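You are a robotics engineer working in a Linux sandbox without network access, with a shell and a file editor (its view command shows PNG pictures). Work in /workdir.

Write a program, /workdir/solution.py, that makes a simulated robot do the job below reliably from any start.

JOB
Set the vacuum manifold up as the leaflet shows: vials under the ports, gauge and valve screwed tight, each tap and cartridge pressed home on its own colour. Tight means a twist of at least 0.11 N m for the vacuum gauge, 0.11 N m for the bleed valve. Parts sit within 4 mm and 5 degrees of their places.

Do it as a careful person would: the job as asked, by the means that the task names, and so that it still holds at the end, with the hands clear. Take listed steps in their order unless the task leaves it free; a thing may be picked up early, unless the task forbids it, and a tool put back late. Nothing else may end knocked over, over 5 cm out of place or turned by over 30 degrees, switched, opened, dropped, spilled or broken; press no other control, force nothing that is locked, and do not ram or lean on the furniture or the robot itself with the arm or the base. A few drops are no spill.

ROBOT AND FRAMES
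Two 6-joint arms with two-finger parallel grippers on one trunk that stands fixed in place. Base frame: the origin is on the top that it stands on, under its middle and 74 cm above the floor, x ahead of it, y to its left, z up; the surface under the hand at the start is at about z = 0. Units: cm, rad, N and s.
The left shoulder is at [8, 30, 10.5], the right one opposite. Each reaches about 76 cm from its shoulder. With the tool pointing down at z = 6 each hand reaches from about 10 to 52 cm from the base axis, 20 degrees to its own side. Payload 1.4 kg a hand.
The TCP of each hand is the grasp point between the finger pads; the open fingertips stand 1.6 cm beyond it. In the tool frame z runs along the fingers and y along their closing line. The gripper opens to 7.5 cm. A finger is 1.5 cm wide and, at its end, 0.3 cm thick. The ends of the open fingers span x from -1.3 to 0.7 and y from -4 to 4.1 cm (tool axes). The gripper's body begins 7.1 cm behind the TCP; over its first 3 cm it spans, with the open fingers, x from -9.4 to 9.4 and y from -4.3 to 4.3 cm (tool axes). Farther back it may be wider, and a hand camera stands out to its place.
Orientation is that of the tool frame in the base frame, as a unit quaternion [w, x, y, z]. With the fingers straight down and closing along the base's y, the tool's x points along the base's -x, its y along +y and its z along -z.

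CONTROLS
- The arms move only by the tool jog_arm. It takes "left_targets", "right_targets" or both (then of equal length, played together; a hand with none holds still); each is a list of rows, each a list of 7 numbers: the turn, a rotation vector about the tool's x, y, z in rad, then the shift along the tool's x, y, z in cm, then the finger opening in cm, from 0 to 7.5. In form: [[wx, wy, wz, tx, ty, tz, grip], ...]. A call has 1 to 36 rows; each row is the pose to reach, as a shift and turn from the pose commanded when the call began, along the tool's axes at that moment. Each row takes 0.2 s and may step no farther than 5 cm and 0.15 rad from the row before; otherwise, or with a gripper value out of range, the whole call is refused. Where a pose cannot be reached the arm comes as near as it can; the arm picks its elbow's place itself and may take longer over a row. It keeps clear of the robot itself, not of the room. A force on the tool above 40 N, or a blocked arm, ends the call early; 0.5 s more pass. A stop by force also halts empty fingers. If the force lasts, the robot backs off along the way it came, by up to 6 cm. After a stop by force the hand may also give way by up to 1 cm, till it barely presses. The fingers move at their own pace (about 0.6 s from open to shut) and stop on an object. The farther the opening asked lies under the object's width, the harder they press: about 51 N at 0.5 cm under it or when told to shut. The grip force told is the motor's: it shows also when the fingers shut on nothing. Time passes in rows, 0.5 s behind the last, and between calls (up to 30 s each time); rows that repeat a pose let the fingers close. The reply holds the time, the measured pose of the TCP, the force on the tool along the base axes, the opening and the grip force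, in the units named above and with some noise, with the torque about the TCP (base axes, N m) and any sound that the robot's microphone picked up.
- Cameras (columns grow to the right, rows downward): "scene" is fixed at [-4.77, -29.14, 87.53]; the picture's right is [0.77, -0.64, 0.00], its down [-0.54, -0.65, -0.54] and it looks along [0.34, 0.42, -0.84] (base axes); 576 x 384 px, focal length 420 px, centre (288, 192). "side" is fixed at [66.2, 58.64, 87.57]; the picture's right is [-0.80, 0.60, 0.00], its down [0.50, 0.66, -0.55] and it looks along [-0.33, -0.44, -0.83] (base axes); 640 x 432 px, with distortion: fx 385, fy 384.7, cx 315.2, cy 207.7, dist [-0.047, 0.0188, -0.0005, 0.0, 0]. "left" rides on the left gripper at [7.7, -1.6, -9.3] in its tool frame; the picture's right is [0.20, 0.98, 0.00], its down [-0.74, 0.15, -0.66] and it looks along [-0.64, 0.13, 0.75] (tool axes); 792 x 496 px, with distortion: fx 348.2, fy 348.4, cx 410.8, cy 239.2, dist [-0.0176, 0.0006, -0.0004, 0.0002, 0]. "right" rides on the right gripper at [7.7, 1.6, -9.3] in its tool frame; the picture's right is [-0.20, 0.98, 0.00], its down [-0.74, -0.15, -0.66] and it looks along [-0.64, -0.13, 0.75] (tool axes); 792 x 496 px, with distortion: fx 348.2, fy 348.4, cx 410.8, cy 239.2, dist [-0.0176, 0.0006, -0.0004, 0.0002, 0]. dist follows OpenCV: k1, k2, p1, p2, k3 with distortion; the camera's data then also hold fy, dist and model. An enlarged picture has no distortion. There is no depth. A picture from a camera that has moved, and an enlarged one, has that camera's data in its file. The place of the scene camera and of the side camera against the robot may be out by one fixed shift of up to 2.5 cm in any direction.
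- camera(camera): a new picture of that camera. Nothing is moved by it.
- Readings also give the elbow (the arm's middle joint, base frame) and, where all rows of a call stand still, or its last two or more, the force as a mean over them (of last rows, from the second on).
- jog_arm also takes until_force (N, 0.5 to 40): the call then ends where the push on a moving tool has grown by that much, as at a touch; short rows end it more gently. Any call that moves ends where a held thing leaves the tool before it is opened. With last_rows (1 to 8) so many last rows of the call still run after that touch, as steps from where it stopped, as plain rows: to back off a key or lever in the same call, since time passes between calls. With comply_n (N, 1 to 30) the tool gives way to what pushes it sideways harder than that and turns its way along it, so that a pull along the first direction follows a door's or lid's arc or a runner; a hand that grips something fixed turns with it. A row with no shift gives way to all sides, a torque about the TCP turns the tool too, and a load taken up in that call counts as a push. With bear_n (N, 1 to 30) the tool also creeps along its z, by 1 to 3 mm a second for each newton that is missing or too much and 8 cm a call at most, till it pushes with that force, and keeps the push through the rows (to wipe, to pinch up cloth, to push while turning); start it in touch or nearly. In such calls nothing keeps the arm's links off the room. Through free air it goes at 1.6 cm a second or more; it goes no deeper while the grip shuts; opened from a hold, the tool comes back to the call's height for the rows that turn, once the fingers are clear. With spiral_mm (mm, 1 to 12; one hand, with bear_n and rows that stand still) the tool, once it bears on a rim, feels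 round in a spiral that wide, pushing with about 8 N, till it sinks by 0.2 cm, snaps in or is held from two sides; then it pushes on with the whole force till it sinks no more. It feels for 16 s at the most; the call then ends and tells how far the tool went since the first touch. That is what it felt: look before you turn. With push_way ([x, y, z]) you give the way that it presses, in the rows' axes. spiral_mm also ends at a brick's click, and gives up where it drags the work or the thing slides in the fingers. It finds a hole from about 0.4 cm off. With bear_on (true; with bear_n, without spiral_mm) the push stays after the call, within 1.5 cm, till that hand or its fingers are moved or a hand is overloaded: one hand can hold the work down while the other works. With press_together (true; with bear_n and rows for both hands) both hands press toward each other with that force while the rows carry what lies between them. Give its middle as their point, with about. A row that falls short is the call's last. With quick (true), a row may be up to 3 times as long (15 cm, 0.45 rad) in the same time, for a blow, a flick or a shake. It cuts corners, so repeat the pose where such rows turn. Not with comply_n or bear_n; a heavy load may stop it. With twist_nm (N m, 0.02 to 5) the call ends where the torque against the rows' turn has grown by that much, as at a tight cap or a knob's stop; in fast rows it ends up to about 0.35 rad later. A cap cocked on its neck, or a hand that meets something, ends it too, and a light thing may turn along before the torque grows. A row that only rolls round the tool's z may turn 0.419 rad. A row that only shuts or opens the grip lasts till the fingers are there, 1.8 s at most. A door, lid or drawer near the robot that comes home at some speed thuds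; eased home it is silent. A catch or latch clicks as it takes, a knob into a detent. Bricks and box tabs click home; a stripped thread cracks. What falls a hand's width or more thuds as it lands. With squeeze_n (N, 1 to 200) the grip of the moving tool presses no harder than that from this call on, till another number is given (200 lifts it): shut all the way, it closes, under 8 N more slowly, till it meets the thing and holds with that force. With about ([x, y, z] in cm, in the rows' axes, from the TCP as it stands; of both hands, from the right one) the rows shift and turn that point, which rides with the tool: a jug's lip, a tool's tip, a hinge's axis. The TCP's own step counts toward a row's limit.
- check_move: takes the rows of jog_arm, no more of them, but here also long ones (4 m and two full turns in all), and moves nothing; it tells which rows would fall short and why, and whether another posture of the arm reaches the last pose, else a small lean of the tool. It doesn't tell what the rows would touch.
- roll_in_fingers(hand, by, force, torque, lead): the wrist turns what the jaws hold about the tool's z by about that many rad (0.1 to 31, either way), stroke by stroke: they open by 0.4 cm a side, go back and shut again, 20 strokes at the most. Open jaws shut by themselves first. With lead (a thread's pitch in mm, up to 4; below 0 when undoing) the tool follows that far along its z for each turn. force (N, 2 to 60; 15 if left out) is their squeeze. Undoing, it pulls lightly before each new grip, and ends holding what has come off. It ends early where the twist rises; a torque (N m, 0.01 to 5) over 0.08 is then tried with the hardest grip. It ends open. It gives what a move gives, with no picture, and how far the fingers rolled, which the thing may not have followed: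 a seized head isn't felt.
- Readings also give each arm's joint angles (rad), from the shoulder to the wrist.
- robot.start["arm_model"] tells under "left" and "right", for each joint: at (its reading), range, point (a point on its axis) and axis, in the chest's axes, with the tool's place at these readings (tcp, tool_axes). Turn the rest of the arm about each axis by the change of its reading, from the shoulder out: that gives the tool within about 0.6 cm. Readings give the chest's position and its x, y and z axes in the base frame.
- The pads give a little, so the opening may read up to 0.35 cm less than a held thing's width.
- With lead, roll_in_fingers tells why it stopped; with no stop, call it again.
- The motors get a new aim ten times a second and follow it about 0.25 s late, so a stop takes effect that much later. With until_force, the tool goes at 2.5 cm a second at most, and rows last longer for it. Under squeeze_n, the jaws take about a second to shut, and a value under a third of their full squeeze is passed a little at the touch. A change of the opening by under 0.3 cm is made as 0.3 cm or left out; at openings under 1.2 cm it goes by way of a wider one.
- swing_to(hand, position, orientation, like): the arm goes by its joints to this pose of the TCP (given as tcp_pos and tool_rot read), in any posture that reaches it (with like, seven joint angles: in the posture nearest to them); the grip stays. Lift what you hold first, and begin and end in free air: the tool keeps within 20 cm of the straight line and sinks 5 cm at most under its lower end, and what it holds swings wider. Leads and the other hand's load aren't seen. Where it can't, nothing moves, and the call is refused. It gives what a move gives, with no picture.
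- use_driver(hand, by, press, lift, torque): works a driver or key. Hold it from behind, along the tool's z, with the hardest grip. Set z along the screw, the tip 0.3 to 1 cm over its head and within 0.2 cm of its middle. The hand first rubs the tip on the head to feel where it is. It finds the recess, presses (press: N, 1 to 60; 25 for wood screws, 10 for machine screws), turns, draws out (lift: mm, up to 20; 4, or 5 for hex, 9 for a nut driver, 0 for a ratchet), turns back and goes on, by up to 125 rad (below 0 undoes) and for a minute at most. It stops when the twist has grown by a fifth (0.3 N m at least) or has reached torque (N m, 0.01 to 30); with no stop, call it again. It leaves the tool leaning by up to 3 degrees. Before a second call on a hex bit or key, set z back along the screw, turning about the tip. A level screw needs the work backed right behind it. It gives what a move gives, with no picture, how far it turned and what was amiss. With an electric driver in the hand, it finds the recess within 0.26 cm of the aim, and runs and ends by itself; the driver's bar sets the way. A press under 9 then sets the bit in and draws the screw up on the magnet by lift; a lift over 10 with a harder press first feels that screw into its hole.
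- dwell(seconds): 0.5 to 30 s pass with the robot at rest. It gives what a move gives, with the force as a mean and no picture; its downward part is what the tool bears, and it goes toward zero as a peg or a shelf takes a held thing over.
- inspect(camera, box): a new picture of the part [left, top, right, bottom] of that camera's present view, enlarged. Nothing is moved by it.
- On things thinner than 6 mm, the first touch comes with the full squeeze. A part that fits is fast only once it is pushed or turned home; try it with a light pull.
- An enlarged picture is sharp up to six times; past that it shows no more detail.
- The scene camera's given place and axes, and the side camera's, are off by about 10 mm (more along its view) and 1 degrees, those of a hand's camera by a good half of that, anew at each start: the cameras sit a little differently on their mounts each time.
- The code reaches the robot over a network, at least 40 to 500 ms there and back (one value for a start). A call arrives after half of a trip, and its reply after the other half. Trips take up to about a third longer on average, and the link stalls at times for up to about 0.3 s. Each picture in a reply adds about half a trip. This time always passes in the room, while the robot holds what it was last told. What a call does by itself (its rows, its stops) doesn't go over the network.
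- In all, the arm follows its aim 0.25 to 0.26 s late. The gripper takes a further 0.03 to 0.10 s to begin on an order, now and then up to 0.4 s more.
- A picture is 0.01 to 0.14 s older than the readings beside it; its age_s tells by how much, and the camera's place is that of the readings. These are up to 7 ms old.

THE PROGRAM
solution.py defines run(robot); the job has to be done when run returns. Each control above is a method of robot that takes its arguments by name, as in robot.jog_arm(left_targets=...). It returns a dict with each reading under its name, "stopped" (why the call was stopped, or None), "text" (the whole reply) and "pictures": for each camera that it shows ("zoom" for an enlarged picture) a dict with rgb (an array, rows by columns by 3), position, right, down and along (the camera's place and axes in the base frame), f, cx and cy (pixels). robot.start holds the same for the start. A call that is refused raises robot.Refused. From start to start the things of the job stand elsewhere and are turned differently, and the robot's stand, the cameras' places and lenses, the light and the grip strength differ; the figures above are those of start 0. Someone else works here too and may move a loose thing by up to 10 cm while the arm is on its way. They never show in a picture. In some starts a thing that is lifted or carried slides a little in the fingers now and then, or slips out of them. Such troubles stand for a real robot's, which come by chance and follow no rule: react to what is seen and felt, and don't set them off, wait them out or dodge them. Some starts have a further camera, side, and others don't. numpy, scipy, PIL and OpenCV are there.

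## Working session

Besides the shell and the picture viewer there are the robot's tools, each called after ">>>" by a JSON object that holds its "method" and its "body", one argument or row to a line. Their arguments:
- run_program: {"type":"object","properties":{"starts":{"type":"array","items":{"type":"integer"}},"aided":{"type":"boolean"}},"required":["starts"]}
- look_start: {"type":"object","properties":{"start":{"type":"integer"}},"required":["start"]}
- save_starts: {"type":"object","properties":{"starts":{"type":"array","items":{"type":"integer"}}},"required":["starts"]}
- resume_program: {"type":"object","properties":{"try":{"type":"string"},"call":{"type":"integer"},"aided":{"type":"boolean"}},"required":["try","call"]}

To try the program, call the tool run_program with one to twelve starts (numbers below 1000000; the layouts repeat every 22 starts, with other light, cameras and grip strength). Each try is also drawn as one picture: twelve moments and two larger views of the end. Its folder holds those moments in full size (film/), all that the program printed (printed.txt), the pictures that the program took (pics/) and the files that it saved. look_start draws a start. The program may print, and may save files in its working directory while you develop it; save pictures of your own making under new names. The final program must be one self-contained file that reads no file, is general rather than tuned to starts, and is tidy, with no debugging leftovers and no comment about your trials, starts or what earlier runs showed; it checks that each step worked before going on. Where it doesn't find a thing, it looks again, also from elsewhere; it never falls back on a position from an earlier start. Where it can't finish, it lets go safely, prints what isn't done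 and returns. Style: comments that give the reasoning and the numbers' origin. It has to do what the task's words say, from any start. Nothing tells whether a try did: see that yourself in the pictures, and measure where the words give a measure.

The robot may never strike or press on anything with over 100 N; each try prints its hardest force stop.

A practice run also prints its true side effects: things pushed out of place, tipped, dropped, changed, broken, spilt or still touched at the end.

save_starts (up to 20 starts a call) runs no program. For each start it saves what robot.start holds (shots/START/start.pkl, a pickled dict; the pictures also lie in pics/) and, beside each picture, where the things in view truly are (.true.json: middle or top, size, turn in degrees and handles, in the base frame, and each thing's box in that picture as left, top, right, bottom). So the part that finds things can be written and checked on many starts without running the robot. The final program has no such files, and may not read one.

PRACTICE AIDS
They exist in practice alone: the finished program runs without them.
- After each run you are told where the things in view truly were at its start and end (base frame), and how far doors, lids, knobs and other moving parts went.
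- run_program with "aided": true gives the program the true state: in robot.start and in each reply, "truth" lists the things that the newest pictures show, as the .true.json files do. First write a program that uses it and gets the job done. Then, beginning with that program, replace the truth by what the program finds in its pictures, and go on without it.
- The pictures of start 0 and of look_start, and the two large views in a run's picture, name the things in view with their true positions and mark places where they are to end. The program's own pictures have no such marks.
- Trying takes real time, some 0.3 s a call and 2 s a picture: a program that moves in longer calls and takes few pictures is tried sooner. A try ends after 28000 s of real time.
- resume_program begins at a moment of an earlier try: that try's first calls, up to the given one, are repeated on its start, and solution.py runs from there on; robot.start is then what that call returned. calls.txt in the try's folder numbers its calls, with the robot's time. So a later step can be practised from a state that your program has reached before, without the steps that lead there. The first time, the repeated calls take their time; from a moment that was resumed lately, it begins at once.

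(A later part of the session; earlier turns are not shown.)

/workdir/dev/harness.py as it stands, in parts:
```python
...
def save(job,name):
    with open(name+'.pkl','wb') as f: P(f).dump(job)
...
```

>>> {"method": "run_program", "body": {
  "starts": [103,97,22,24,25,28]
}}

```text
start 103: the program ran to its end; ended at 1998 s after 1003 calls; force stops 0; side effects: none; picture: runs/020_start103/film.png
truly, at the start (base frame, cm): manifold tank middle [26.6, 11.8, 5.0], turned -91.0 degrees; manifold tube rack middle [47.9, 53.8, 4.4], turned -59.0 degrees; manifold cover middle [21.6, 44.5, 3.1], turned -9.0 degrees; collection vial middle [17.1, 14.1, 3.8], turned -153.0 degrees; collection vial middle [31.0, -9.2, 3.8], turned 147.0 degrees; collection vial middle [10.8, 5.5, 3.8], turned 145.0 degrees; collection vial middle [30.2, -21.4, 3.8], turned 1.0 degrees; collection vial middle [28.8, -30.0, 3.8], turned 140.0 degrees; red manifold tap middle [39.5, -25.5, 0.5], turned 28.0 degrees; red cartridge middle [12.4, -9.9, 0.9], turned -84.0 degrees; yellow manifold tap middle [12.4, -21.0, 0.5], turned -169.0 degrees; yellow cartridge middle [40.7, 4.4, 0.9], turned -39.0 degrees; green manifold tap middle [48.3, 5.7, 0.5], turned -155.0 degrees; green cartridge middle [41.1, 34.3, 0.9], turned -67.0 degrees; blue manifold tap middle [47.4, 25.9, 0.5], turned 16.0 degrees; blue cartridge middle [37.7, 20.1, 0.9], turned -105.0 degrees
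truly, at the end (base frame, cm): manifold tank middle [26.6, 11.7, 5.0], turned -91.0 degrees; manifold tube rack middle [26.5, 13.1, 5.1], turned -90.0 degrees; manifold cover middle [26.4, 13.0, 11.1], turned -91.0 degrees; collection vial middle [24.3, 13.1, 4.9], turned -155.0 degrees; collection vial middle [24.2, 9.3, 4.9], turned 178.0 degrees; collection vial middle [24.3, 20.7, 4.9], turned -135.0 degrees; collection vial middle [24.0, 5.6, 4.9], turned 9.0 degrees; collection vial middle [24.1, 17.0, 4.9], turned -101.0 degrees; red manifold tap middle [24.5, 20.6, 13.2], turned 78.0 degrees; red cartridge middle [24.1, 20.6, 17.9], turned -178.0 degrees; yellow manifold tap middle [24.1, 17.2, 13.2], turned 176.0 degrees; yellow cartridge middle [24.1, 16.8, 17.9], turned -178.0 degrees; green manifold tap middle [24.2, 13.3, 13.2], turned 158.0 degrees; green cartridge middle [24.0, 13.0, 17.9], turned 90.0 degrees; blue manifold tap middle [24.1, 9.5, 13.2], turned 154.0 degrees; blue cartridge middle [24.0, 9.2, 17.9], turned 169.0 degrees
Taking the rack with the left hand.
The rack is in its place.
Taking the vial 1 with the left hand.
The vial 1 is in its place.
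Taking the vial 3 with the left hand.
The vial 3 is in its place.
Taking the vial 2 with the right hand.
The vial 2 is in its place.
Taking the vial 4 with the left hand.
The vial 4 is in its place.
Taking the vial 5 with the right hand.
The vial 5 is in its place.
Taking the cover with the left hand.
The cover is in its place.
Taking the gauge with the left hand.
The gauge is in its place.
Taking the valve with the left hand.
Trying anew: the valve is not where it was seen
Taking the valve with the left hand.
Putting the valve down, to take it anew.
Taking the valve with the left hand.
The valve is in its place.
Taking the green tap with the left hand.
The green tap is in its place.
Taking the yellow tap with the left hand.
Trying anew: no grip on the yellow tap
Taking the purple tap with the right hand.
The purple tap is in its place.
Taking the red tap with the right hand.
Putting the red tap down, to take it anew.
Taking the red tap with the left hand.
The red tap is in its place.
Taking the blue tap with the left hand.
Trying anew: the jaws have not shut on the blue tap as they should
Taking the blue tap with the left hand.
Trying anew: the jaws do not get round the blue tap
Taking the yellow tap with the right hand.
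Putting the yellow tap down, to take it anew.
Taking the yellow tap with the left hand.
The yellow tap is in its place.
Taking the blue tap with the left hand.
The blue tap is in its place.
Taking the green cartridge with the left hand.
The green cartridge is in its place.
Taking the red cartridge with the left hand.
The red cartridge is in its place.
Taking the purple cartridge with the right hand.
Putting the purple cartridge down, to take it anew.
Taking the purple cartridge with the right hand.
The purple cartridge is in its place.
Taking the yellow cartridge with the right hand.
Putting the yellow cartridge down, to take it anew.
Taking the yellow cartridge with the left hand.
The yellow cartridge is in its place.
Taking the blue cartridge with the left hand.
Putting the blue cartridge down, to take it anew.
Taking the blue cartridge with the left hand.
The blue cartridge is in its place.
The manifold is set up.

start 97: the program ran to its end; ended at 1891 s after 964 calls; force stops 0; side effects: none; picture: runs/020_start97/film.png
truly, at the start (base frame, cm): manifold tank middle [31.0, 13.7, 5.0], turned -90.0 degrees; manifold tube rack middle [51.4, 54.1, 4.4], turned -63.0 degrees; manifold cover middle [32.2, 44.5, 3.1], turned 87.0 degrees; collection vial middle [56.0, -13.9, 3.8], turned -152.0 degrees; collection vial middle [13.7, -9.7, 3.8], turned -61.0 degrees; collection vial middle [58.2, -19.1, 3.8], turned -151.0 degrees; collection vial middle [33.7, -31.6, 3.8], turned 107.0 degrees; collection vial middle [33.5, -8.6, 3.8], turned -29.0 degrees; red manifold tap middle [16.4, 15.3, 0.5], turned -14.0 degrees; red cartridge middle [20.7, -28.2, 0.9], turned -86.0 degrees; yellow manifold tap middle [33.7, -12.2, 0.5],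 turned -177.0 degrees; yellow cartridge middle [36.1, -4.0, 0.9], turned -82.0 degrees; green manifold tap middle [44.9, -6.7, 0.5], turned -63.0 degrees; green cartridge middle [21.3, -18.4, 0.9], turned -88.0 degrees; blue manifold tap middle [43.1, -26.1, 0.5], turned -137.0 degrees; blue cartridge middle [41.3, 16.7, 0.9], turned -116.0 degrees
truly, at the end (base frame, cm): manifold tank middle [31.0, 13.8, 5.0], turned -90.0 degrees; manifold tube rack middle [31.0, 15.0, 5.1], turned -91.0 degrees; manifold cover middle [31.0, 15.2, 11.1], turned -90.0 degrees; collection vial middle [28.6, 11.3, 4.9], turned -75.0 degrees; collection vial middle [28.6, 15.0, 4.9], turned 73.0 degrees; collection vial middle [28.8, 18.7, 4.9], turned 68.0 degrees; collection vial middle [28.8, 22.6, 4.9], turned -69.0 degrees; collection vial middle [28.4, 7.5, 4.9], turned 12.0 degrees; red manifold tap middle [28.5, 23.1, 13.2], turned -161.0 degrees; red cartridge middle [28.6, 22.8, 17.9], turned 121.0 degrees; yellow manifold tap middle [28.5, 19.3, 13.2], turned -164.0 degrees; yellow cartridge middle [28.6, 19.0, 17.9], turned -153.0 degrees; green manifold tap middle [28.6, 15.5, 13.2], turned -180.0 degrees; green cartridge middle [28.6, 15.2, 17.9], turned -176.0 degrees; blue manifold tap middle [28.6, 11.7, 13.2], turned 177.0 degrees; blue cartridge middle [28.6, 11.4, 17.9], turned -159.0 degrees
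Taking the rack with the left hand.
The rack is in its place.
Taking the vial 3 with the left hand.
The vial 3 is in its place.
Taking the vial 4 with the right hand.
The vial 4 is in its place.
Taking the vial 5 with the right hand.
The vial 5 is in its place.
Taking the vial 1 with the right hand.
Putting the vial 1 down, to take it anew.
Taking the vial 1 with the left hand.
The vial 1 is in its place.
Taking the vial 2 with the right hand.
Putting the vial 2 down, to take it anew.
Taking the vial 2 with the left hand.
The vial 2 is in its place.
Taking the cover with the left hand.
The cover is in its place.
Taking the gauge with the left hand.
The gauge is in its place.
Taking the valve with the left hand.
The valve is in its place.
Taking the red tap with the left hand.
Trying anew: the jaws do not get round the red tap
Taking the red tap with the left hand.
The red tap is in its place.
Taking the blue tap with the right hand.
Putting the blue tap down, to take it anew.
Taking the blue tap with the left hand.
The blue tap is in its place.
Taking the purple tap with the left hand.
The purple tap is in its place.
Taking the green tap with the right hand.
Putting the green tap down, to take it anew.
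Taking the green tap with the left hand.
The green tap is in its place.
Taking the yellow tap with the right hand.
Putting the yellow tap down, to take it anew.
Taking the yellow tap with the left hand.
The yellow tap is in its place.
Taking the red cartridge with the left hand.
The red cartridge is in its place.
Taking the green cartridge with the left hand.
The green cartridge is in its place.
Taking the blue cartridge with the left hand.
The blue cartridge is in its place.
Taking the purple cartridge with the left hand.
Putting the purple cartridge down, to take it anew.
Taking the purple cartridge with the left hand.
The purple cartridge is in its place.
Taking the yellow cartridge with the right hand.
Putting the yellow cartridge down, to take it anew.
Taking the yellow cartridge with the left hand.
The yellow cartridge is in its place.
The manifold is set up.

start 22: the program ran to its end; ended at 2488 s after 1442 calls; force stops 1, the hardest at 40 N; side effects: none; picture: runs/020_start22/film.png
truly, at the start (base frame, cm): manifold tank middle [22.6, 18.2, 5.0], turned -78.0 degrees; manifold tube rack middle [54.7, 51.1, 4.4], turned 161.0 degrees; manifold cover middle [24.9, 43.5, 3.1], turned -174.0 degrees; collection vial middle [35.9, -21.9, 3.8], turned 60.0 degrees; collection vial middle [20.4, 0.2, 3.8], turned 103.0 degrees; collection vial middle [39.9, -25.4, 3.8], turned 139.0 degrees; collection vial middle [17.1, -7.3, 3.8], turned -107.0 degrees; collection vial middle [62.6, -11.8, 3.8], turned -118.0 degrees; red manifold tap middle [32.1, -20.0, 0.5], turned -14.0 degrees; red cartridge middle [37.7, 15.6, 0.9], turned 11.0 degrees; yellow manifold tap middle [53.3, 30.1, 0.5], turned -54.0 degrees; yellow cartridge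 middle [34.2, -2.7, 0.9], turned -105.0 degrees; green manifold tap middle [43.4, -13.4, 0.5], turned 52.0 degrees; green cartridge middle [53.7, -9.7, 0.9], turned -133.0 degrees; blue manifold tap middle [45.4, -12.4, 0.5], turned 24.0 degrees; blue cartridge middle [10.4, -1.2, 0.9], turned -31.0 degrees
truly, at the end (base frame, cm): manifold tank middle [22.5, 18.2, 5.0], turned -78.0 degrees; manifold tube rack middle [22.3, 19.3, 5.1], turned -78.0 degrees; manifold cover middle [22.2, 19.4, 11.1], turned -79.0 degrees; collection vial middle [20.8, 15.1, 4.9], turned -157.0 degrees; collection vial middle [18.4, 26.2, 4.9], turned 173.0 degrees; collection vial middle [20.0, 18.9, 4.9], turned -132.0 degrees; collection vial middle [21.5, 11.3, 4.9], turned -108.0 degrees; collection vial middle [19.3, 22.5, 4.9], turned 78.0 degrees; red manifold tap middle [18.1, 26.5, 13.2], turned -115.0 degrees; red cartridge middle [18.4, 26.4, 17.9], turned -42.0 degrees; yellow manifold tap middle [18.8, 22.7, 13.2], turned -98.0 degrees; yellow cartridge middle [19.1, 22.7, 17.9], turned 145.0 degrees; green manifold tap middle [19.6, 18.7, 13.2], turned -58.0 degrees; green cartridge middle [19.9, 18.9, 17.9], turned -173.0 degrees; blue manifold tap middle [20.3, 15.1, 13.2], turned -65.0 degrees; blue cartridge middle [20.6, 15.2, 17.9], turned 168.0 degrees
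it anew.
Taking the valve with the left hand.
The valve is in its place.
Taking the red tap with the right hand.
The red tap is in its place.
Taking the purple tap with the right hand.
The purple tap is in its place.
Taking the yellow tap with the left hand.
Trying anew: the jaws have not shut on the yellow tap as they should
Taking the blue tap with the right hand.
Putting the blue tap down, to take it anew.
Taking the blue tap with the right hand.
The blue tap is in its place.
Taking the green tap with the right hand.
Trying anew: the jaws do not get round the green tap
Taking the green tap with the right hand.
Trying anew: the jaws do not get round the green tap
Taking the yellow tap with the left hand.
Putting the yellow tap down, to take it anew.
Taking the yellow tap with the right hand.
The yellow tap is in its place.
Taking the green tap with the right hand.
Putting the green tap down, to take it anew.
Taking the green tap with the right hand.
Trying anew: the green tap does not go in
The green tap is in its place.
Taking the red cartridge with the left hand.
Trying anew: the red cartridge is not where it was seen
Taking the red cartridge with the left hand.
Putting the red cartridge down, to take it anew.
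Taking the red cartridge with the right hand.
Trying anew: the jaws do not get round the red cartridge
Taking the red cartridge with the right hand.
The red cartridge is in its place.
Taking the yellow cartridge with the left hand.
Putting the yellow cartridge down, to take it anew.
Taking the yellow cartridge with the right hand.
Trying anew: the yellow cartridge does not go in
Trying anew: the yellow cartridge does not go in
Putting the yellow cartridge down, to take it anew.
Taking the yellow cartridge with the right hand.
Trying anew: the yellow cartridge is not where it was seen
Taking the yellow cartridge with the right hand.
The yellow cartridge is in its place.
Taking the purple cartridge with the right hand.
The purple cartridge is in its place.
Taking the blue cartridge with the right hand.
Putting the blue cartridge down, to take it anew.
Taking the blue cartridge with the left hand.
The blue cartridge is in its place.
Taking the green cartridge with the right hand.
Putting the green cartridge down, to take it anew.
Trying anew: the right arm stopped: short by 0.4 cm and 0.0 rad
Putting the green cartridge down, to take it anew.
Taking the green cartridge with the left hand.
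The green cartridge is in its place.
The manifold is set up.

start 24: the program ran to its end; ended at 1850 s after 881 calls; force stops 0; side effects: none; picture: runs/020_start24/film.png
truly, at the start (base frame, cm): manifold tank middle [19.9, -5.7, 5.0], turned 179.0 degrees; manifold tube rack middle [45.4, 17.2, 4.4], turned -80.0 degrees; manifold cover middle [24.1, 13.9, 3.1], turned 145.0 degrees; collection vial middle [39.2, -6.5, 3.8], turned 50.0 degrees; collection vial middle [31.4, -56.2, 3.8], turned 179.0 degrees; collection vial middle [61.1, -43.2, 3.8], turned 104.0 degrees; collection vial middle [40.8, -48.9, 3.8], turned 151.0 degrees; collection vial middle [24.2, -37.7, 3.8], turned -95.0 degrees; red manifold tap middle [52.2, -40.4, 0.8], turned -74.0 degrees; red cartridge middle [17.8, -28.4, 0.9], turned 139.0 degrees; yellow manifold tap middle [32.7, -18.5, 0.5], turned -122.0 degrees; yellow cartridge middle [34.9, -40.7, 0.9], turned -113.0 degrees; green manifold tap middle [36.8, -9.2, 0.5], turned 92.0 degrees; green cartridge middle [19.9, -32.3, 0.9], turned 41.0 degrees; blue manifold tap middle [16.2, -41.7, 0.5], turned 57.0 degrees; blue cartridge middle [34.2, -26.5, 0.9], turned -78.0 degrees
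truly, at the end (base frame, cm): manifold tank middle [19.9, -5.8, 5.0], turned 178.0 degrees; manifold tube rack middle [21.1, -5.8, 5.1], turned 179.0 degrees; manifold cover middle [21.1, -5.9, 11.1], turned 179.0 degrees; collection vial middle [21.1, -3.4, 4.9], turned 90.0 degrees; collection vial middle [13.7, -3.3, 4.9], turned 31.0 degrees; collection vial middle [25.0, -3.5, 4.9], turned -164.0 degrees; collection vial middle [17.5, -3.3, 4.9], turned -152.0 degrees; collection vial middle [28.9, -3.6, 4.9], turned 79.0 degrees; red manifold tap middle [29.0, -3.9, 13.2], turned 45.0 degrees; red cartridge middle [28.7, -3.7, 17.9], turned -61.0 degrees; yellow manifold tap middle [25.2, -3.8, 13.2], turned 55.0 degrees; yellow cartridge middle [24.9, -3.6, 17.9], turned -57.0 degrees; green manifold tap middle [20.8, -3.5, 13.2], turned -93.0 degrees; green cartridge middle [21.1, -3.5, 17.9], turned -113.0 degrees; blue manifold tap middle [17.0, -3.5, 13.2], turned -75.0 degrees; blue cartridge middle [17.3, -3.4, 17.9], turned -76.0 degrees
Taking the rack with the left hand.
The rack is in its place.
Taking the vial 1 with the right hand.
The vial 1 is in its place.
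Taking the vial 2 with the right hand.
The vial 2 is in its place.
Taking the vial 3 with the right hand.
The vial 3 is in its place.
Taking the vial 4 with the right hand.
The vial 4 is in its place.
Taking the vial 5 with the right hand.
The vial 5 is in its place.
Taking the cover with the right hand.
The cover is in its place.
Taking the gauge with the right hand.
The gauge is in its place.
Taking the valve with the left hand.
Putting the valve down, to take it anew.
Taking the valve with the right hand.
The valve is in its place.
Taking the blue tap with the right hand.
The blue tap is in its place.
Taking the yellow tap with the left hand.
The yellow tap is in its place.
Taking the red tap with the right hand.
Putting the red tap down, to take it anew.
Taking the red tap with the left hand.
The red tap is in its place.
Taking the purple tap with the right hand.
Putting the purple tap down, to take it anew.
Taking the purple tap with the left hand.
The purple tap is in its place.
Taking the green tap with the right hand.
The green tap is in its place.
Taking the purple cartridge with the right hand.
Putting the purple cartridge down, to take it anew.
Taking the purple cartridge with the right hand.
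The purple cartridge is in its place.
Taking the green cartridge with the right hand.
Trying anew: the right arm stopped: short by 0.4 cm and 0.017 rad
Taking the red cartridge with the right hand.
The red cartridge is in its place.
Taking the green cartridge with the right hand.
The green cartridge is in its place.
Taking the yellow cartridge with the right hand.
The yellow cartridge is in its place.
Taking the blue cartridge with the right hand.
Putting the blue cartridge down, to take it anew.
Taking the blue cartridge with the right hand.
The blue cartridge is in its place.
The manifold is set up.

start 25: the program ran to its end; ended at 3122 s after 1549 calls; force stops 1, the hardest at 40 N; side effects: none; picture: runs/020_start25/film.png
truly, at the start (base frame, cm): manifold tank middle [22.2, -13.1, 5.0], turned -14.0 degrees; manifold tube rack middle [51.5, 14.1, 4.4], turned -154.0 degrees; manifold cover middle [20.8, 13.0, 3.1], turned -110.0 degrees; collection vial middle [43.8, -10.0, 3.8], turned -64.0 degrees; collection vial middle [38.8, -21.1, 3.8], turned 179.0 degrees; collection vial middle [40.0, -32.1, 3.8], turned 167.0 degrees; collection vial middle [48.5, -38.6, 4.2], turned -111.0 degrees; collection vial middle [45.6, -65.9, 3.8], turned -70.0 degrees; red manifold tap middle [25.8, -45.3, 0.5], turned -26.0 degrees; red cartridge middle [53.6, -56.9, 0.9], turned -99.0 degrees; yellow manifold tap middle [34.0, -35.8, 0.5], turned 116.0 degrees; yellow cartridge middle [13.7, -42.1, 0.9], turned -169.0 degrees; green manifold tap middle [21.5, -65.5, 0.5], turned 12.0 degrees; green cartridge middle [44.7, -50.3, 0.9], turned 71.0 degrees; blue manifold tap middle [18.7, -59.1, 0.5], turned -156.0 degrees; blue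 cartridge middle [35.4, -65.4, 0.9], turned 132.0 degrees
truly, at the end (base frame, cm): manifold tank middle [22.4, -12.8, 5.0], turned -15.0 degrees; manifold tube rack middle [21.2, -12.6, 5.1], turned -15.0 degrees; manifold cover middle [21.2, -12.6, 11.1], turned -15.0 degrees; collection vial middle [24.2, -16.0, 4.9], turned -10.0 degrees; collection vial middle [20.6, -14.9, 4.9], turned -71.0 degrees; collection vial middle [13.1, -13.1, 4.9], turned -169.0 degrees; collection vial middle [27.9, -17.0, 4.9], turned -64.0 degrees; collection vial middle [16.8, -13.9, 4.9], turned 67.0 degrees; red manifold tap middle [13.5, -13.2, 13.2], turned 52.0 degrees; red cartridge middle [13.2, -12.9, 17.9], turned 33.0 degrees; yellow manifold tap middle [16.6, -13.8, 13.2], turned -112.0 degrees; yellow cartridge middle [16.9, -13.9, 17.9], turned 46.0 degrees; green manifold tap middle [20.3, -14.7, 13.2], turned -116.0 degrees; green cartridge middle [20.6, -14.9, 17.9], turned -107.0 degrees; blue manifold tap middle [23.9, -15.7, 13.2], turned -109.0 degrees; blue cartridge middle [24.2, -15.9, 17.9], turned -99.0 degrees
he measured one
Taking the cover with the left hand.
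Trying anew: the cover does not go in
Taking the cover with the left hand.
Putting the cover down, to take it anew.
Taking the cover with the right hand.
The cover is in its place.
Taking the gauge with the right hand.
The gauge is in its place.
Taking the valve with the right hand.
The valve is in its place.
Taking the blue tap with the right hand.
The blue tap is in its place.
Taking the green tap with the right hand.
Trying anew: the jaws do not get round the green tap
Taking the purple tap with the right hand.
The purple tap is in its place.
Taking the green tap with the right hand.
Putting the green tap down, to take it anew.
Taking the green tap with the right hand.
The green tap is in its place.
Taking the yellow tap with the right hand.
Putting the yellow tap down, to take it anew.
Taking the yellow tap with the left hand.
Trying anew: the yellow tap does not go in
Trying anew: the yellow tap cannot be held over its place
Putting the yellow tap down, to take it anew.
Taking the yellow tap with the right hand.
Trying anew: the jaws have not shut on the yellow tap as they should
Taking the yellow tap with the right hand.
Trying anew: the jaws have not shut on the yellow tap as they should
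Taking the yellow tap with the left hand.
Trying anew: the yellow tap does not go in
Trying anew: the yellow tap does not go in
Putting the yellow tap down, to take it anew.
Taking the yellow tap with the right hand.
Trying anew: the yellow tap is not where it was seen
Taking the red tap with the right hand.
Putting the red tap down, to take it anew.
Taking the red tap with the left hand.
The red tap is in its place.
Taking the yellow tap with the left hand.
The yellow tap is in its place.
Taking the green cartridge with the right hand.
The green cartridge is in its place.
Taking the red cartridge with the right hand.
Putting the red cartridge down, to take it anew.
Taking the red cartridge with the left hand.
The red cartridge is in its place.
Taking the purple cartridge with the right hand.
The purple cartridge is in its place.
Taking the blue cartridge with the right hand.
Putting the blue cartridge down, to take it anew.
Taking the blue cartridge with the right hand.
The blue cartridge is in its place.
Taking the yellow cartridge with the right hand.
Putting the yellow cartridge down, to take it anew.
Taking the yellow cartridge with the left hand.
The yellow cartridge is in its place.
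The manifold is set up.

start 28: the program ran to its end; ended at 1994 s after 1158 calls; force stops 0; side effects: none; picture: runs/020_start28/film.png
truly, at the start (base frame, cm): manifold tank middle [24.3, -18.4, 5.0], turned 0.0 degrees; manifold tube rack middle [38.8, 23.4, 4.4], turned -168.0 degrees; manifold cover middle [15.6, 7.8, 3.1], turned 94.0 degrees; collection vial middle [31.3, -7.2, 3.8], turned 161.0 degrees; collection vial middle [56.3, -53.0, 3.8], turned -8.0 degrees; collection vial middle [52.8, -35.7, 3.8], turned 43.0 degrees; collection vial middle [33.7, -33.2, 3.8], turned -125.0 degrees; collection vial middle [51.3, -13.5, 3.8], turned 34.0 degrees; red manifold tap middle [61.5, -38.3, 0.5], turned -34.0 degrees; red cartridge middle [47.3, -23.3, 0.9], turned -35.0 degrees; yellow manifold tap middle [14.3, -34.9, 0.5], turned 41.0 degrees; yellow cartridge middle [44.8, -37.8, 0.9], turned 82.0 degrees; green manifold tap middle [35.8, -44.7, 0.5], turned -59.0 degrees; green cartridge middle [46.5, -54.8, 0.9], turned 98.0 degrees; blue manifold tap middle [20.4, -30.3, 0.5], turned 34.0 degrees; blue cartridge middle [38.1, -55.6, 0.9], turned -51.0 degrees
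truly, at the end (base frame, cm): manifold tank middle [24.1, -18.4, 5.0], turned 1.0 degrees; manifold tube rack middle [22.8, -18.5, 5.1], turned 1.0 degrees; manifold cover middle [22.7, -18.6, 11.1], turned 1.0 degrees; collection vial middle [19.0, -21.0, 4.9], turned 179.0 degrees; collection vial middle [26.7, -21.0, 4.9], turned 80.0 degrees; collection vial middle [22.9, -20.9, 4.9], turned 104.0 degrees; collection vial middle [30.5, -20.9, 4.9], turned -78.0 degrees; collection vial middle [15.2, -21.0, 4.9], turned -49.0 degrees; red manifold tap middle [15.3, -21.4, 13.2], turned 37.0 degrees; red cartridge middle [15.1, -21.1, 17.9], turned 75.0 degrees; yellow manifold tap middle [19.3, -21.1, 13.2], turned 82.0 degrees; yellow cartridge middle [18.9, -21.1, 17.9], turned 48.0 degrees; green manifold tap middle [22.4, -20.9, 13.2], turned -104.0 degrees; green cartridge middle [22.7, -21.0, 17.9], turned 50.0 degrees; blue manifold tap middle [26.3, -20.7, 13.2], turned -129.0 degrees; blue cartridge middle [26.5, -20.9, 17.9], turned -125.0 degrees
w.
Taking the vial 4 with the right hand.
The vial 4 is in its place.
Taking the vial 5 with the right hand.
The vial 5 is in its place.
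Taking the cover with the right hand.
The cover is in its place.
Taking the gauge with the left hand.
Trying anew: the gauge does not go in
The gauge is in its place.
Taking the valve with the left hand.
Putting the valve down, to take it anew.
Taking the valve with the right hand.
Trying anew: the right arm stopped: stopped in row 7 (right hand): the arm was blocked (upper arm on something outside); the commanded pose is now the measured one
Taking the valve with the left hand.
The valve is in its place.
Taking the green tap with the right hand.
The green tap is in its place.
Taking the blue tap with the right hand.
Putting the blue tap down, to take it anew.
Taking the blue tap with the right hand.
The blue tap is in its place.
Taking the purple tap with the right hand.
Putting the purple tap down, to take it anew.
Taking the purple tap with the right hand.
The purple tap is in its place.
Taking the yellow tap with the right hand.
Putting the yellow tap down, to take it anew.
Trying anew: the right arm stopped: stopped in row 12 (right hand): the arm was blocked (upper arm on something outside); the commanded pose is now the measured one
Putting the yellow tap down, to take it anew.
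Taking the yellow tap with the left hand.
Trying anew: the yellow tap does not go in
The yellow tap is in its place.
Taking the red tap with the right hand.
Putting the red tap down, to take it anew.
Taking the red tap with the left hand.
The red tap is in its place.
Taking the yellow cartridge with the right hand.
Putting the yellow cartridge down, to take it anew.
Taking the yellow cartridge with the left hand.
The yellow cartridge is in its place.
Taking the green cartridge with the right hand.
Putting the green cartridge down, to take it anew.
Taking the green cartridge with the left hand.
The green cartridge is in its place.
Taking the blue cartridge with the right hand.
The blue cartridge is in its place.
Taking the purple cartridge with the right hand.
Trying anew: the purple cartridge does not go in
The purple cartridge is in its place.
Taking the red cartridge with the right hand.
Trying anew: the jaws do not get round the red cartridge
Taking the red cartridge with the right hand.
Putting the red cartridge down, to take it anew.
Taking the red cartridge with the left hand.
The red cartridge is in its place.
The manifold is set up.
```

```bash
cd /workdir; grep -n "#dev\|log(" solution.py | cut -c1-140; ls -la --time-style=full-iso -d runs/020_* | cut -c30-; for n in 103 97 22 24 25 28; do echo "== $n $(ls runs/020_start$n/pics/*.png | wc -l) pics"; grep -i "stopped\|not in the jaws\|slid" runs/020_start$n/printed.txt | cut -c1-200; done; ls runs/020_start25/film
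```

```text
282:    logs = cv2.log(cv2.transform(cv2.GaussianBlur(smooth, (0, 0), 1.1), np.c_[np.diag(picture.balance), [8] * 3]))
523:    return np.geomspace(max(first, last), last, 2 + int(np.log(max(first / last, 1)) / 0.4))
1849:    grey = np.log(picture.at(uv)[..., 0] + 10)
3070:                strokes.append((np.log(angle + 0.01) - 1.2 * grips.slants[k] - grips.costs[k] - tried, angle, arm, grip))
 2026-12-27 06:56:24.890567550 +0000 runs/020_start103
 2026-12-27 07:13:04.102604070 +0000 runs/020_start22
 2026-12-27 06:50:24.470554377 +0000 runs/020_start24
 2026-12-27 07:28:15.714637389 +0000 runs/020_start25
 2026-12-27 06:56:41.542568159 +0000 runs/020_start28
 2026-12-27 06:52:48.199217431 +0000 runs/020_start97
== 103 254 pics
== 97 255 pics
== 22 361 pics
Trying anew: the right arm stopped: short by 0.4 cm and 0.0 rad
== 24 234 pics
Trying anew: the right arm stopped: short by 0.4 cm and 0.017 rad
== 25 392 pics
Trying anew: the left arm stopped: stopped in row 6 (left hand): the held thing left the tool; the commanded pose is now the measured one
== 28 300 pics
Trying anew: the right arm stopped: stopped in row 7 (right hand): the arm was blocked (upper arm on something outside); the commanded pose is now the measured one
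Trying anew: the right arm stopped: stopped in row 12 (right hand): the arm was blocked (upper arm on something outside); the commanded pose is now the measured one
00_0s.png
01_58s.png
02_139s.png
03_284s.png
04_449s.png
05_711s.png
06_1082s.png
07_1346s.png
08_1657s.png
09_2043s.png
10_2653s.png
11_3122s.png
```

```bash
cd /workdir; python - <<'EOF'
from PIL import Image, ImageDraw
import glob
ims=[]
for n in (103,97,22,24,25,28):
    im=Image.open(f'runs/020_start{n}/film.png').convert('RGB'); print(n,im.size)
    w,h=im.size; c=im.crop((0,int(h*0.55),w,h)); c=c.resize((1000,int(c.size[1]*1000/w)),Image.LANCZOS)
    ImageDraw.Draw(c).text((5,c.size[1]-15),f'start {n}',fill=(255,255,0)); ims.append(c)
H=ims[0].size[1]; M=Image.new('RGB',(2000,3*H))
for k,c in enumerate(ims): M.paste(c,(1000*(k%2),H*(k//2)))
M.save('/tmp/ends020.png')
EOF
cmp solution.py old/c020.py && echo same; ls -d --time-style=full-iso -ltr runs/019_* | cut -c30-; grep -n -B3 -A3 "held thing left" runs/020_start25/printed.txt | cut -c1-160; grep -c "Trying anew" runs/020_*/printed.txt
```

```text
103 (1280, 1000)
97 (1280, 1000)
22 (1280, 1000)
24 (1280, 1000)
25 (1280, 1000)
28 (1280, 1000)
same
 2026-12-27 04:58:03.906308015 +0000 runs/019_start81
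 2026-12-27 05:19:08.262354226 +0000 runs/019_start31
 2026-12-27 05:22:18.046361162 +0000 runs/019_start89
 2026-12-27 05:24:13.150365369 +0000 runs/019_start26
 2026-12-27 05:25:11.762367512 +0000 runs/019_start86
 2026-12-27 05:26:26.654370249 +0000 runs/019_start30
 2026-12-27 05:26:40.034370738 +0000 runs/019_start83
 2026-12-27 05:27:38.566372877 +0000 runs/019_start29
 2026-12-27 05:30:12.306378496 +0000 runs/019_start99
 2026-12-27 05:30:25.670378985 +0000 runs/019_start27
 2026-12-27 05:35:55.178391028 +0000 runs/019_start85
26-Taking the vial 5 with the left hand.
27-The vial 5 is in its place.
28-Taking the cover with the left hand.
29:Trying anew: the left arm stopped: stopped in row 6 (left hand): the held thing left the tool; the commanded pose is now the measured one
30-Taking the cover with the left hand.
31-Trying anew: the cover does not go in
32-Taking the cover with the left hand.
runs/020_start103/printed.txt:4
runs/020_start22/printed.txt:10
runs/020_start24/printed.txt:1
runs/020_start25/printed.txt:14
runs/020_start28/printed.txt:6
runs/020_start97/printed.txt:1
```

View /tmp/ends020.png

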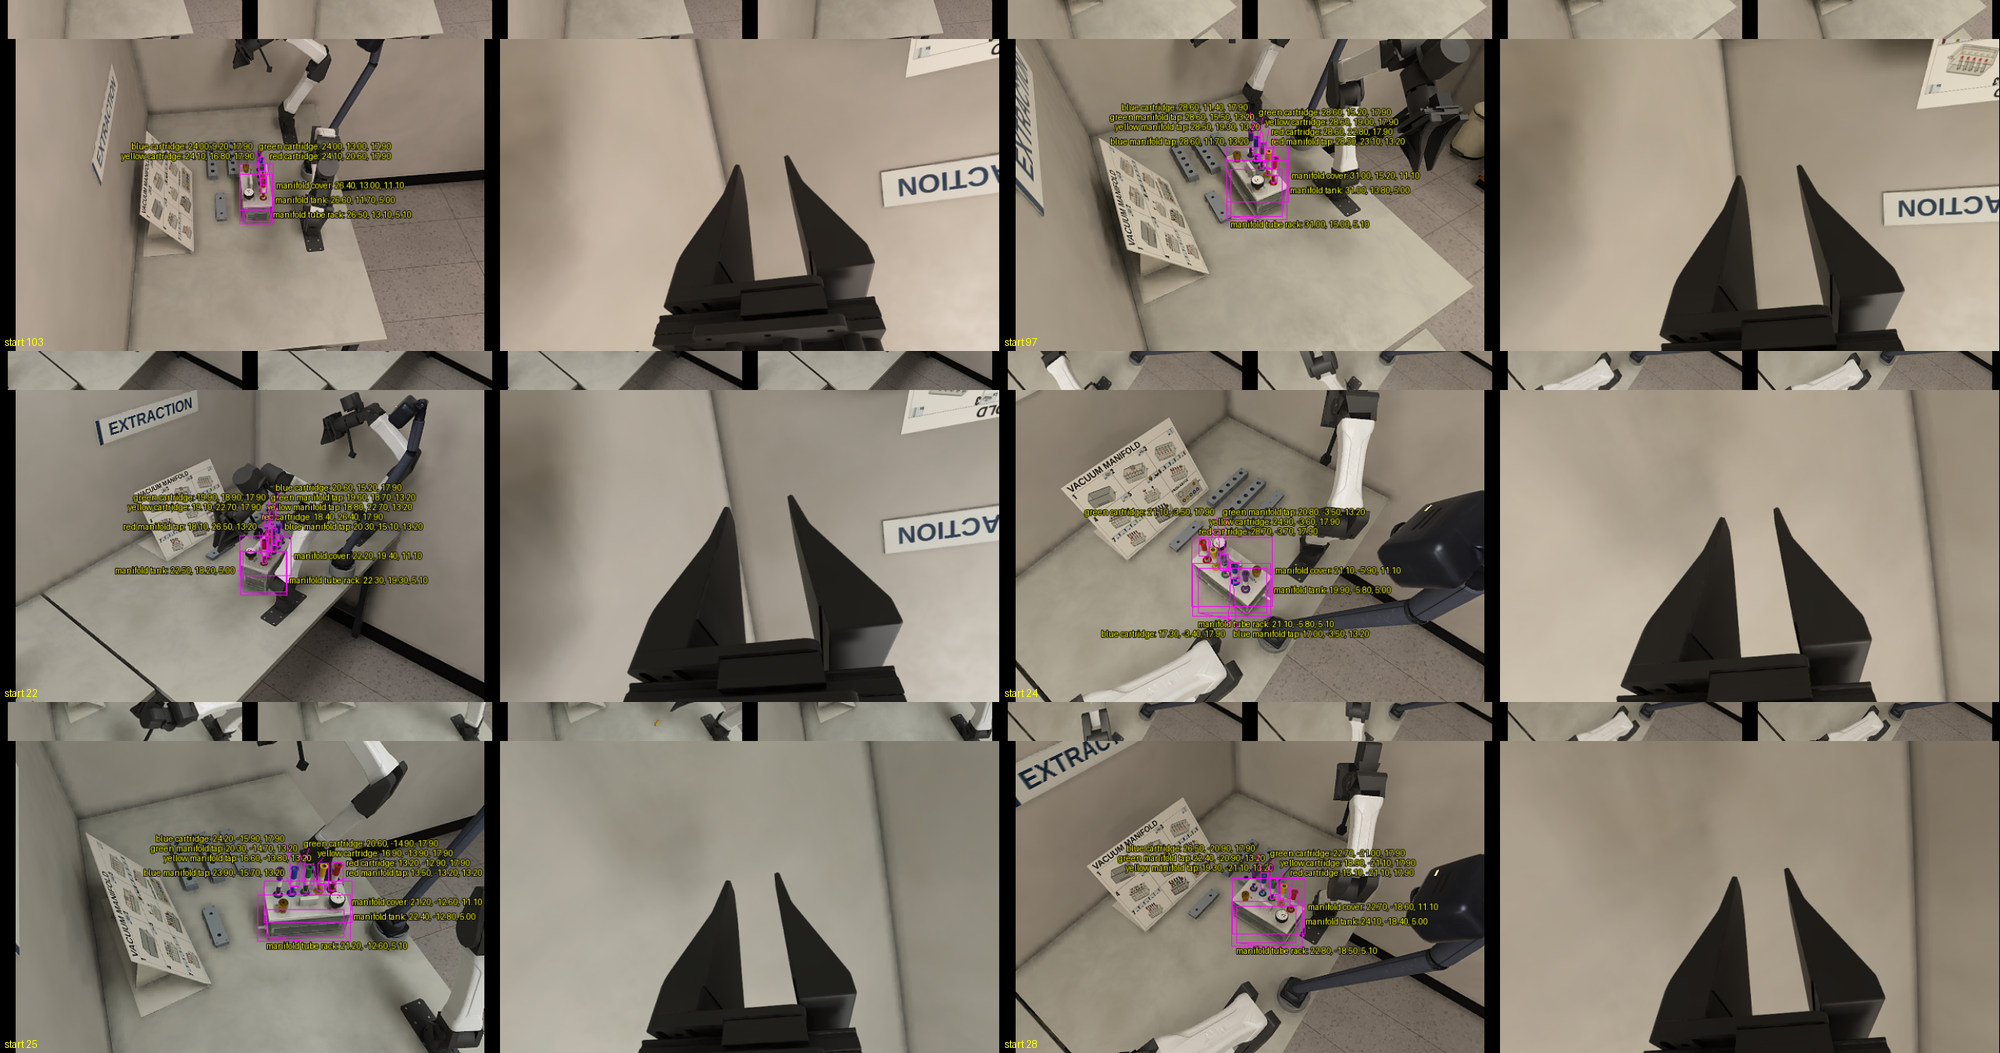

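```bash
cd /workdir; python - <<'EOF'
from PIL import Image, ImageDraw
import glob,os
M=Image.new('RGB',(2000,1260))
for k,n in enumerate((103,97,22,24,25,28)):
    fs=sorted(glob.glob(f'runs/020_start{n}/pics/*.png'),key=lambda f:int(os.path.basename(f).split('_')[0]))[-2:]
    for j,f in enumerate(fs):
        im=Image.open(f).convert('RGB'); s=min(500/im.size[0],420/im.size[1]); im=im.resize((int(im.size[0]*s),int(im.size[1]*s)),Image.LANCZOS)
        ImageDraw.Draw(im).text((5,5),f'start {n}',fill=(255,0,0)); M.paste(im,(1000*(k%2)+500*j,420*(k//2)))
M.save('/tmp/close020.png')
EOF
```

```text
(no output)
```

View /tmp/close020.png

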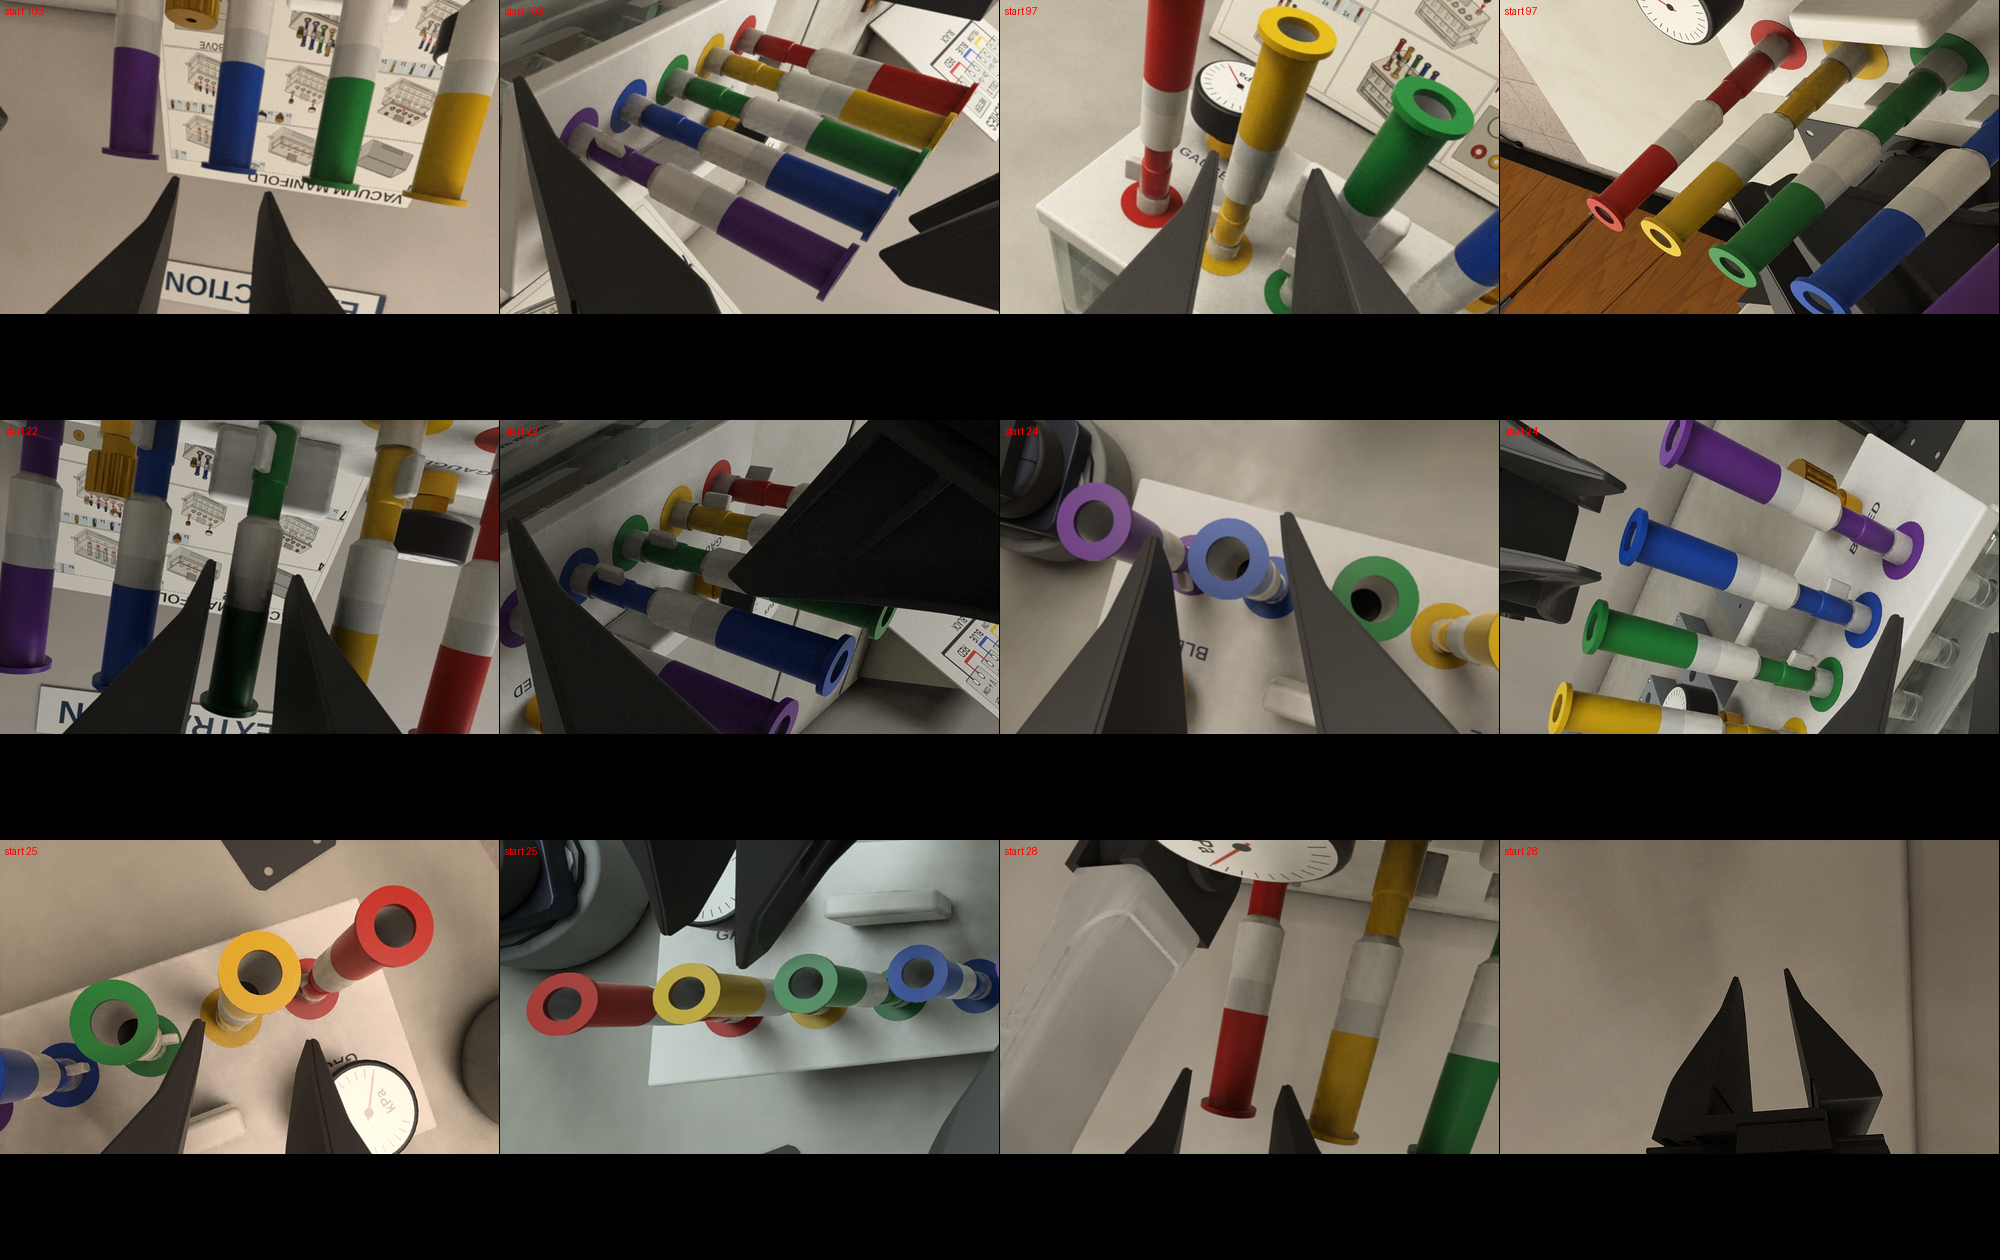

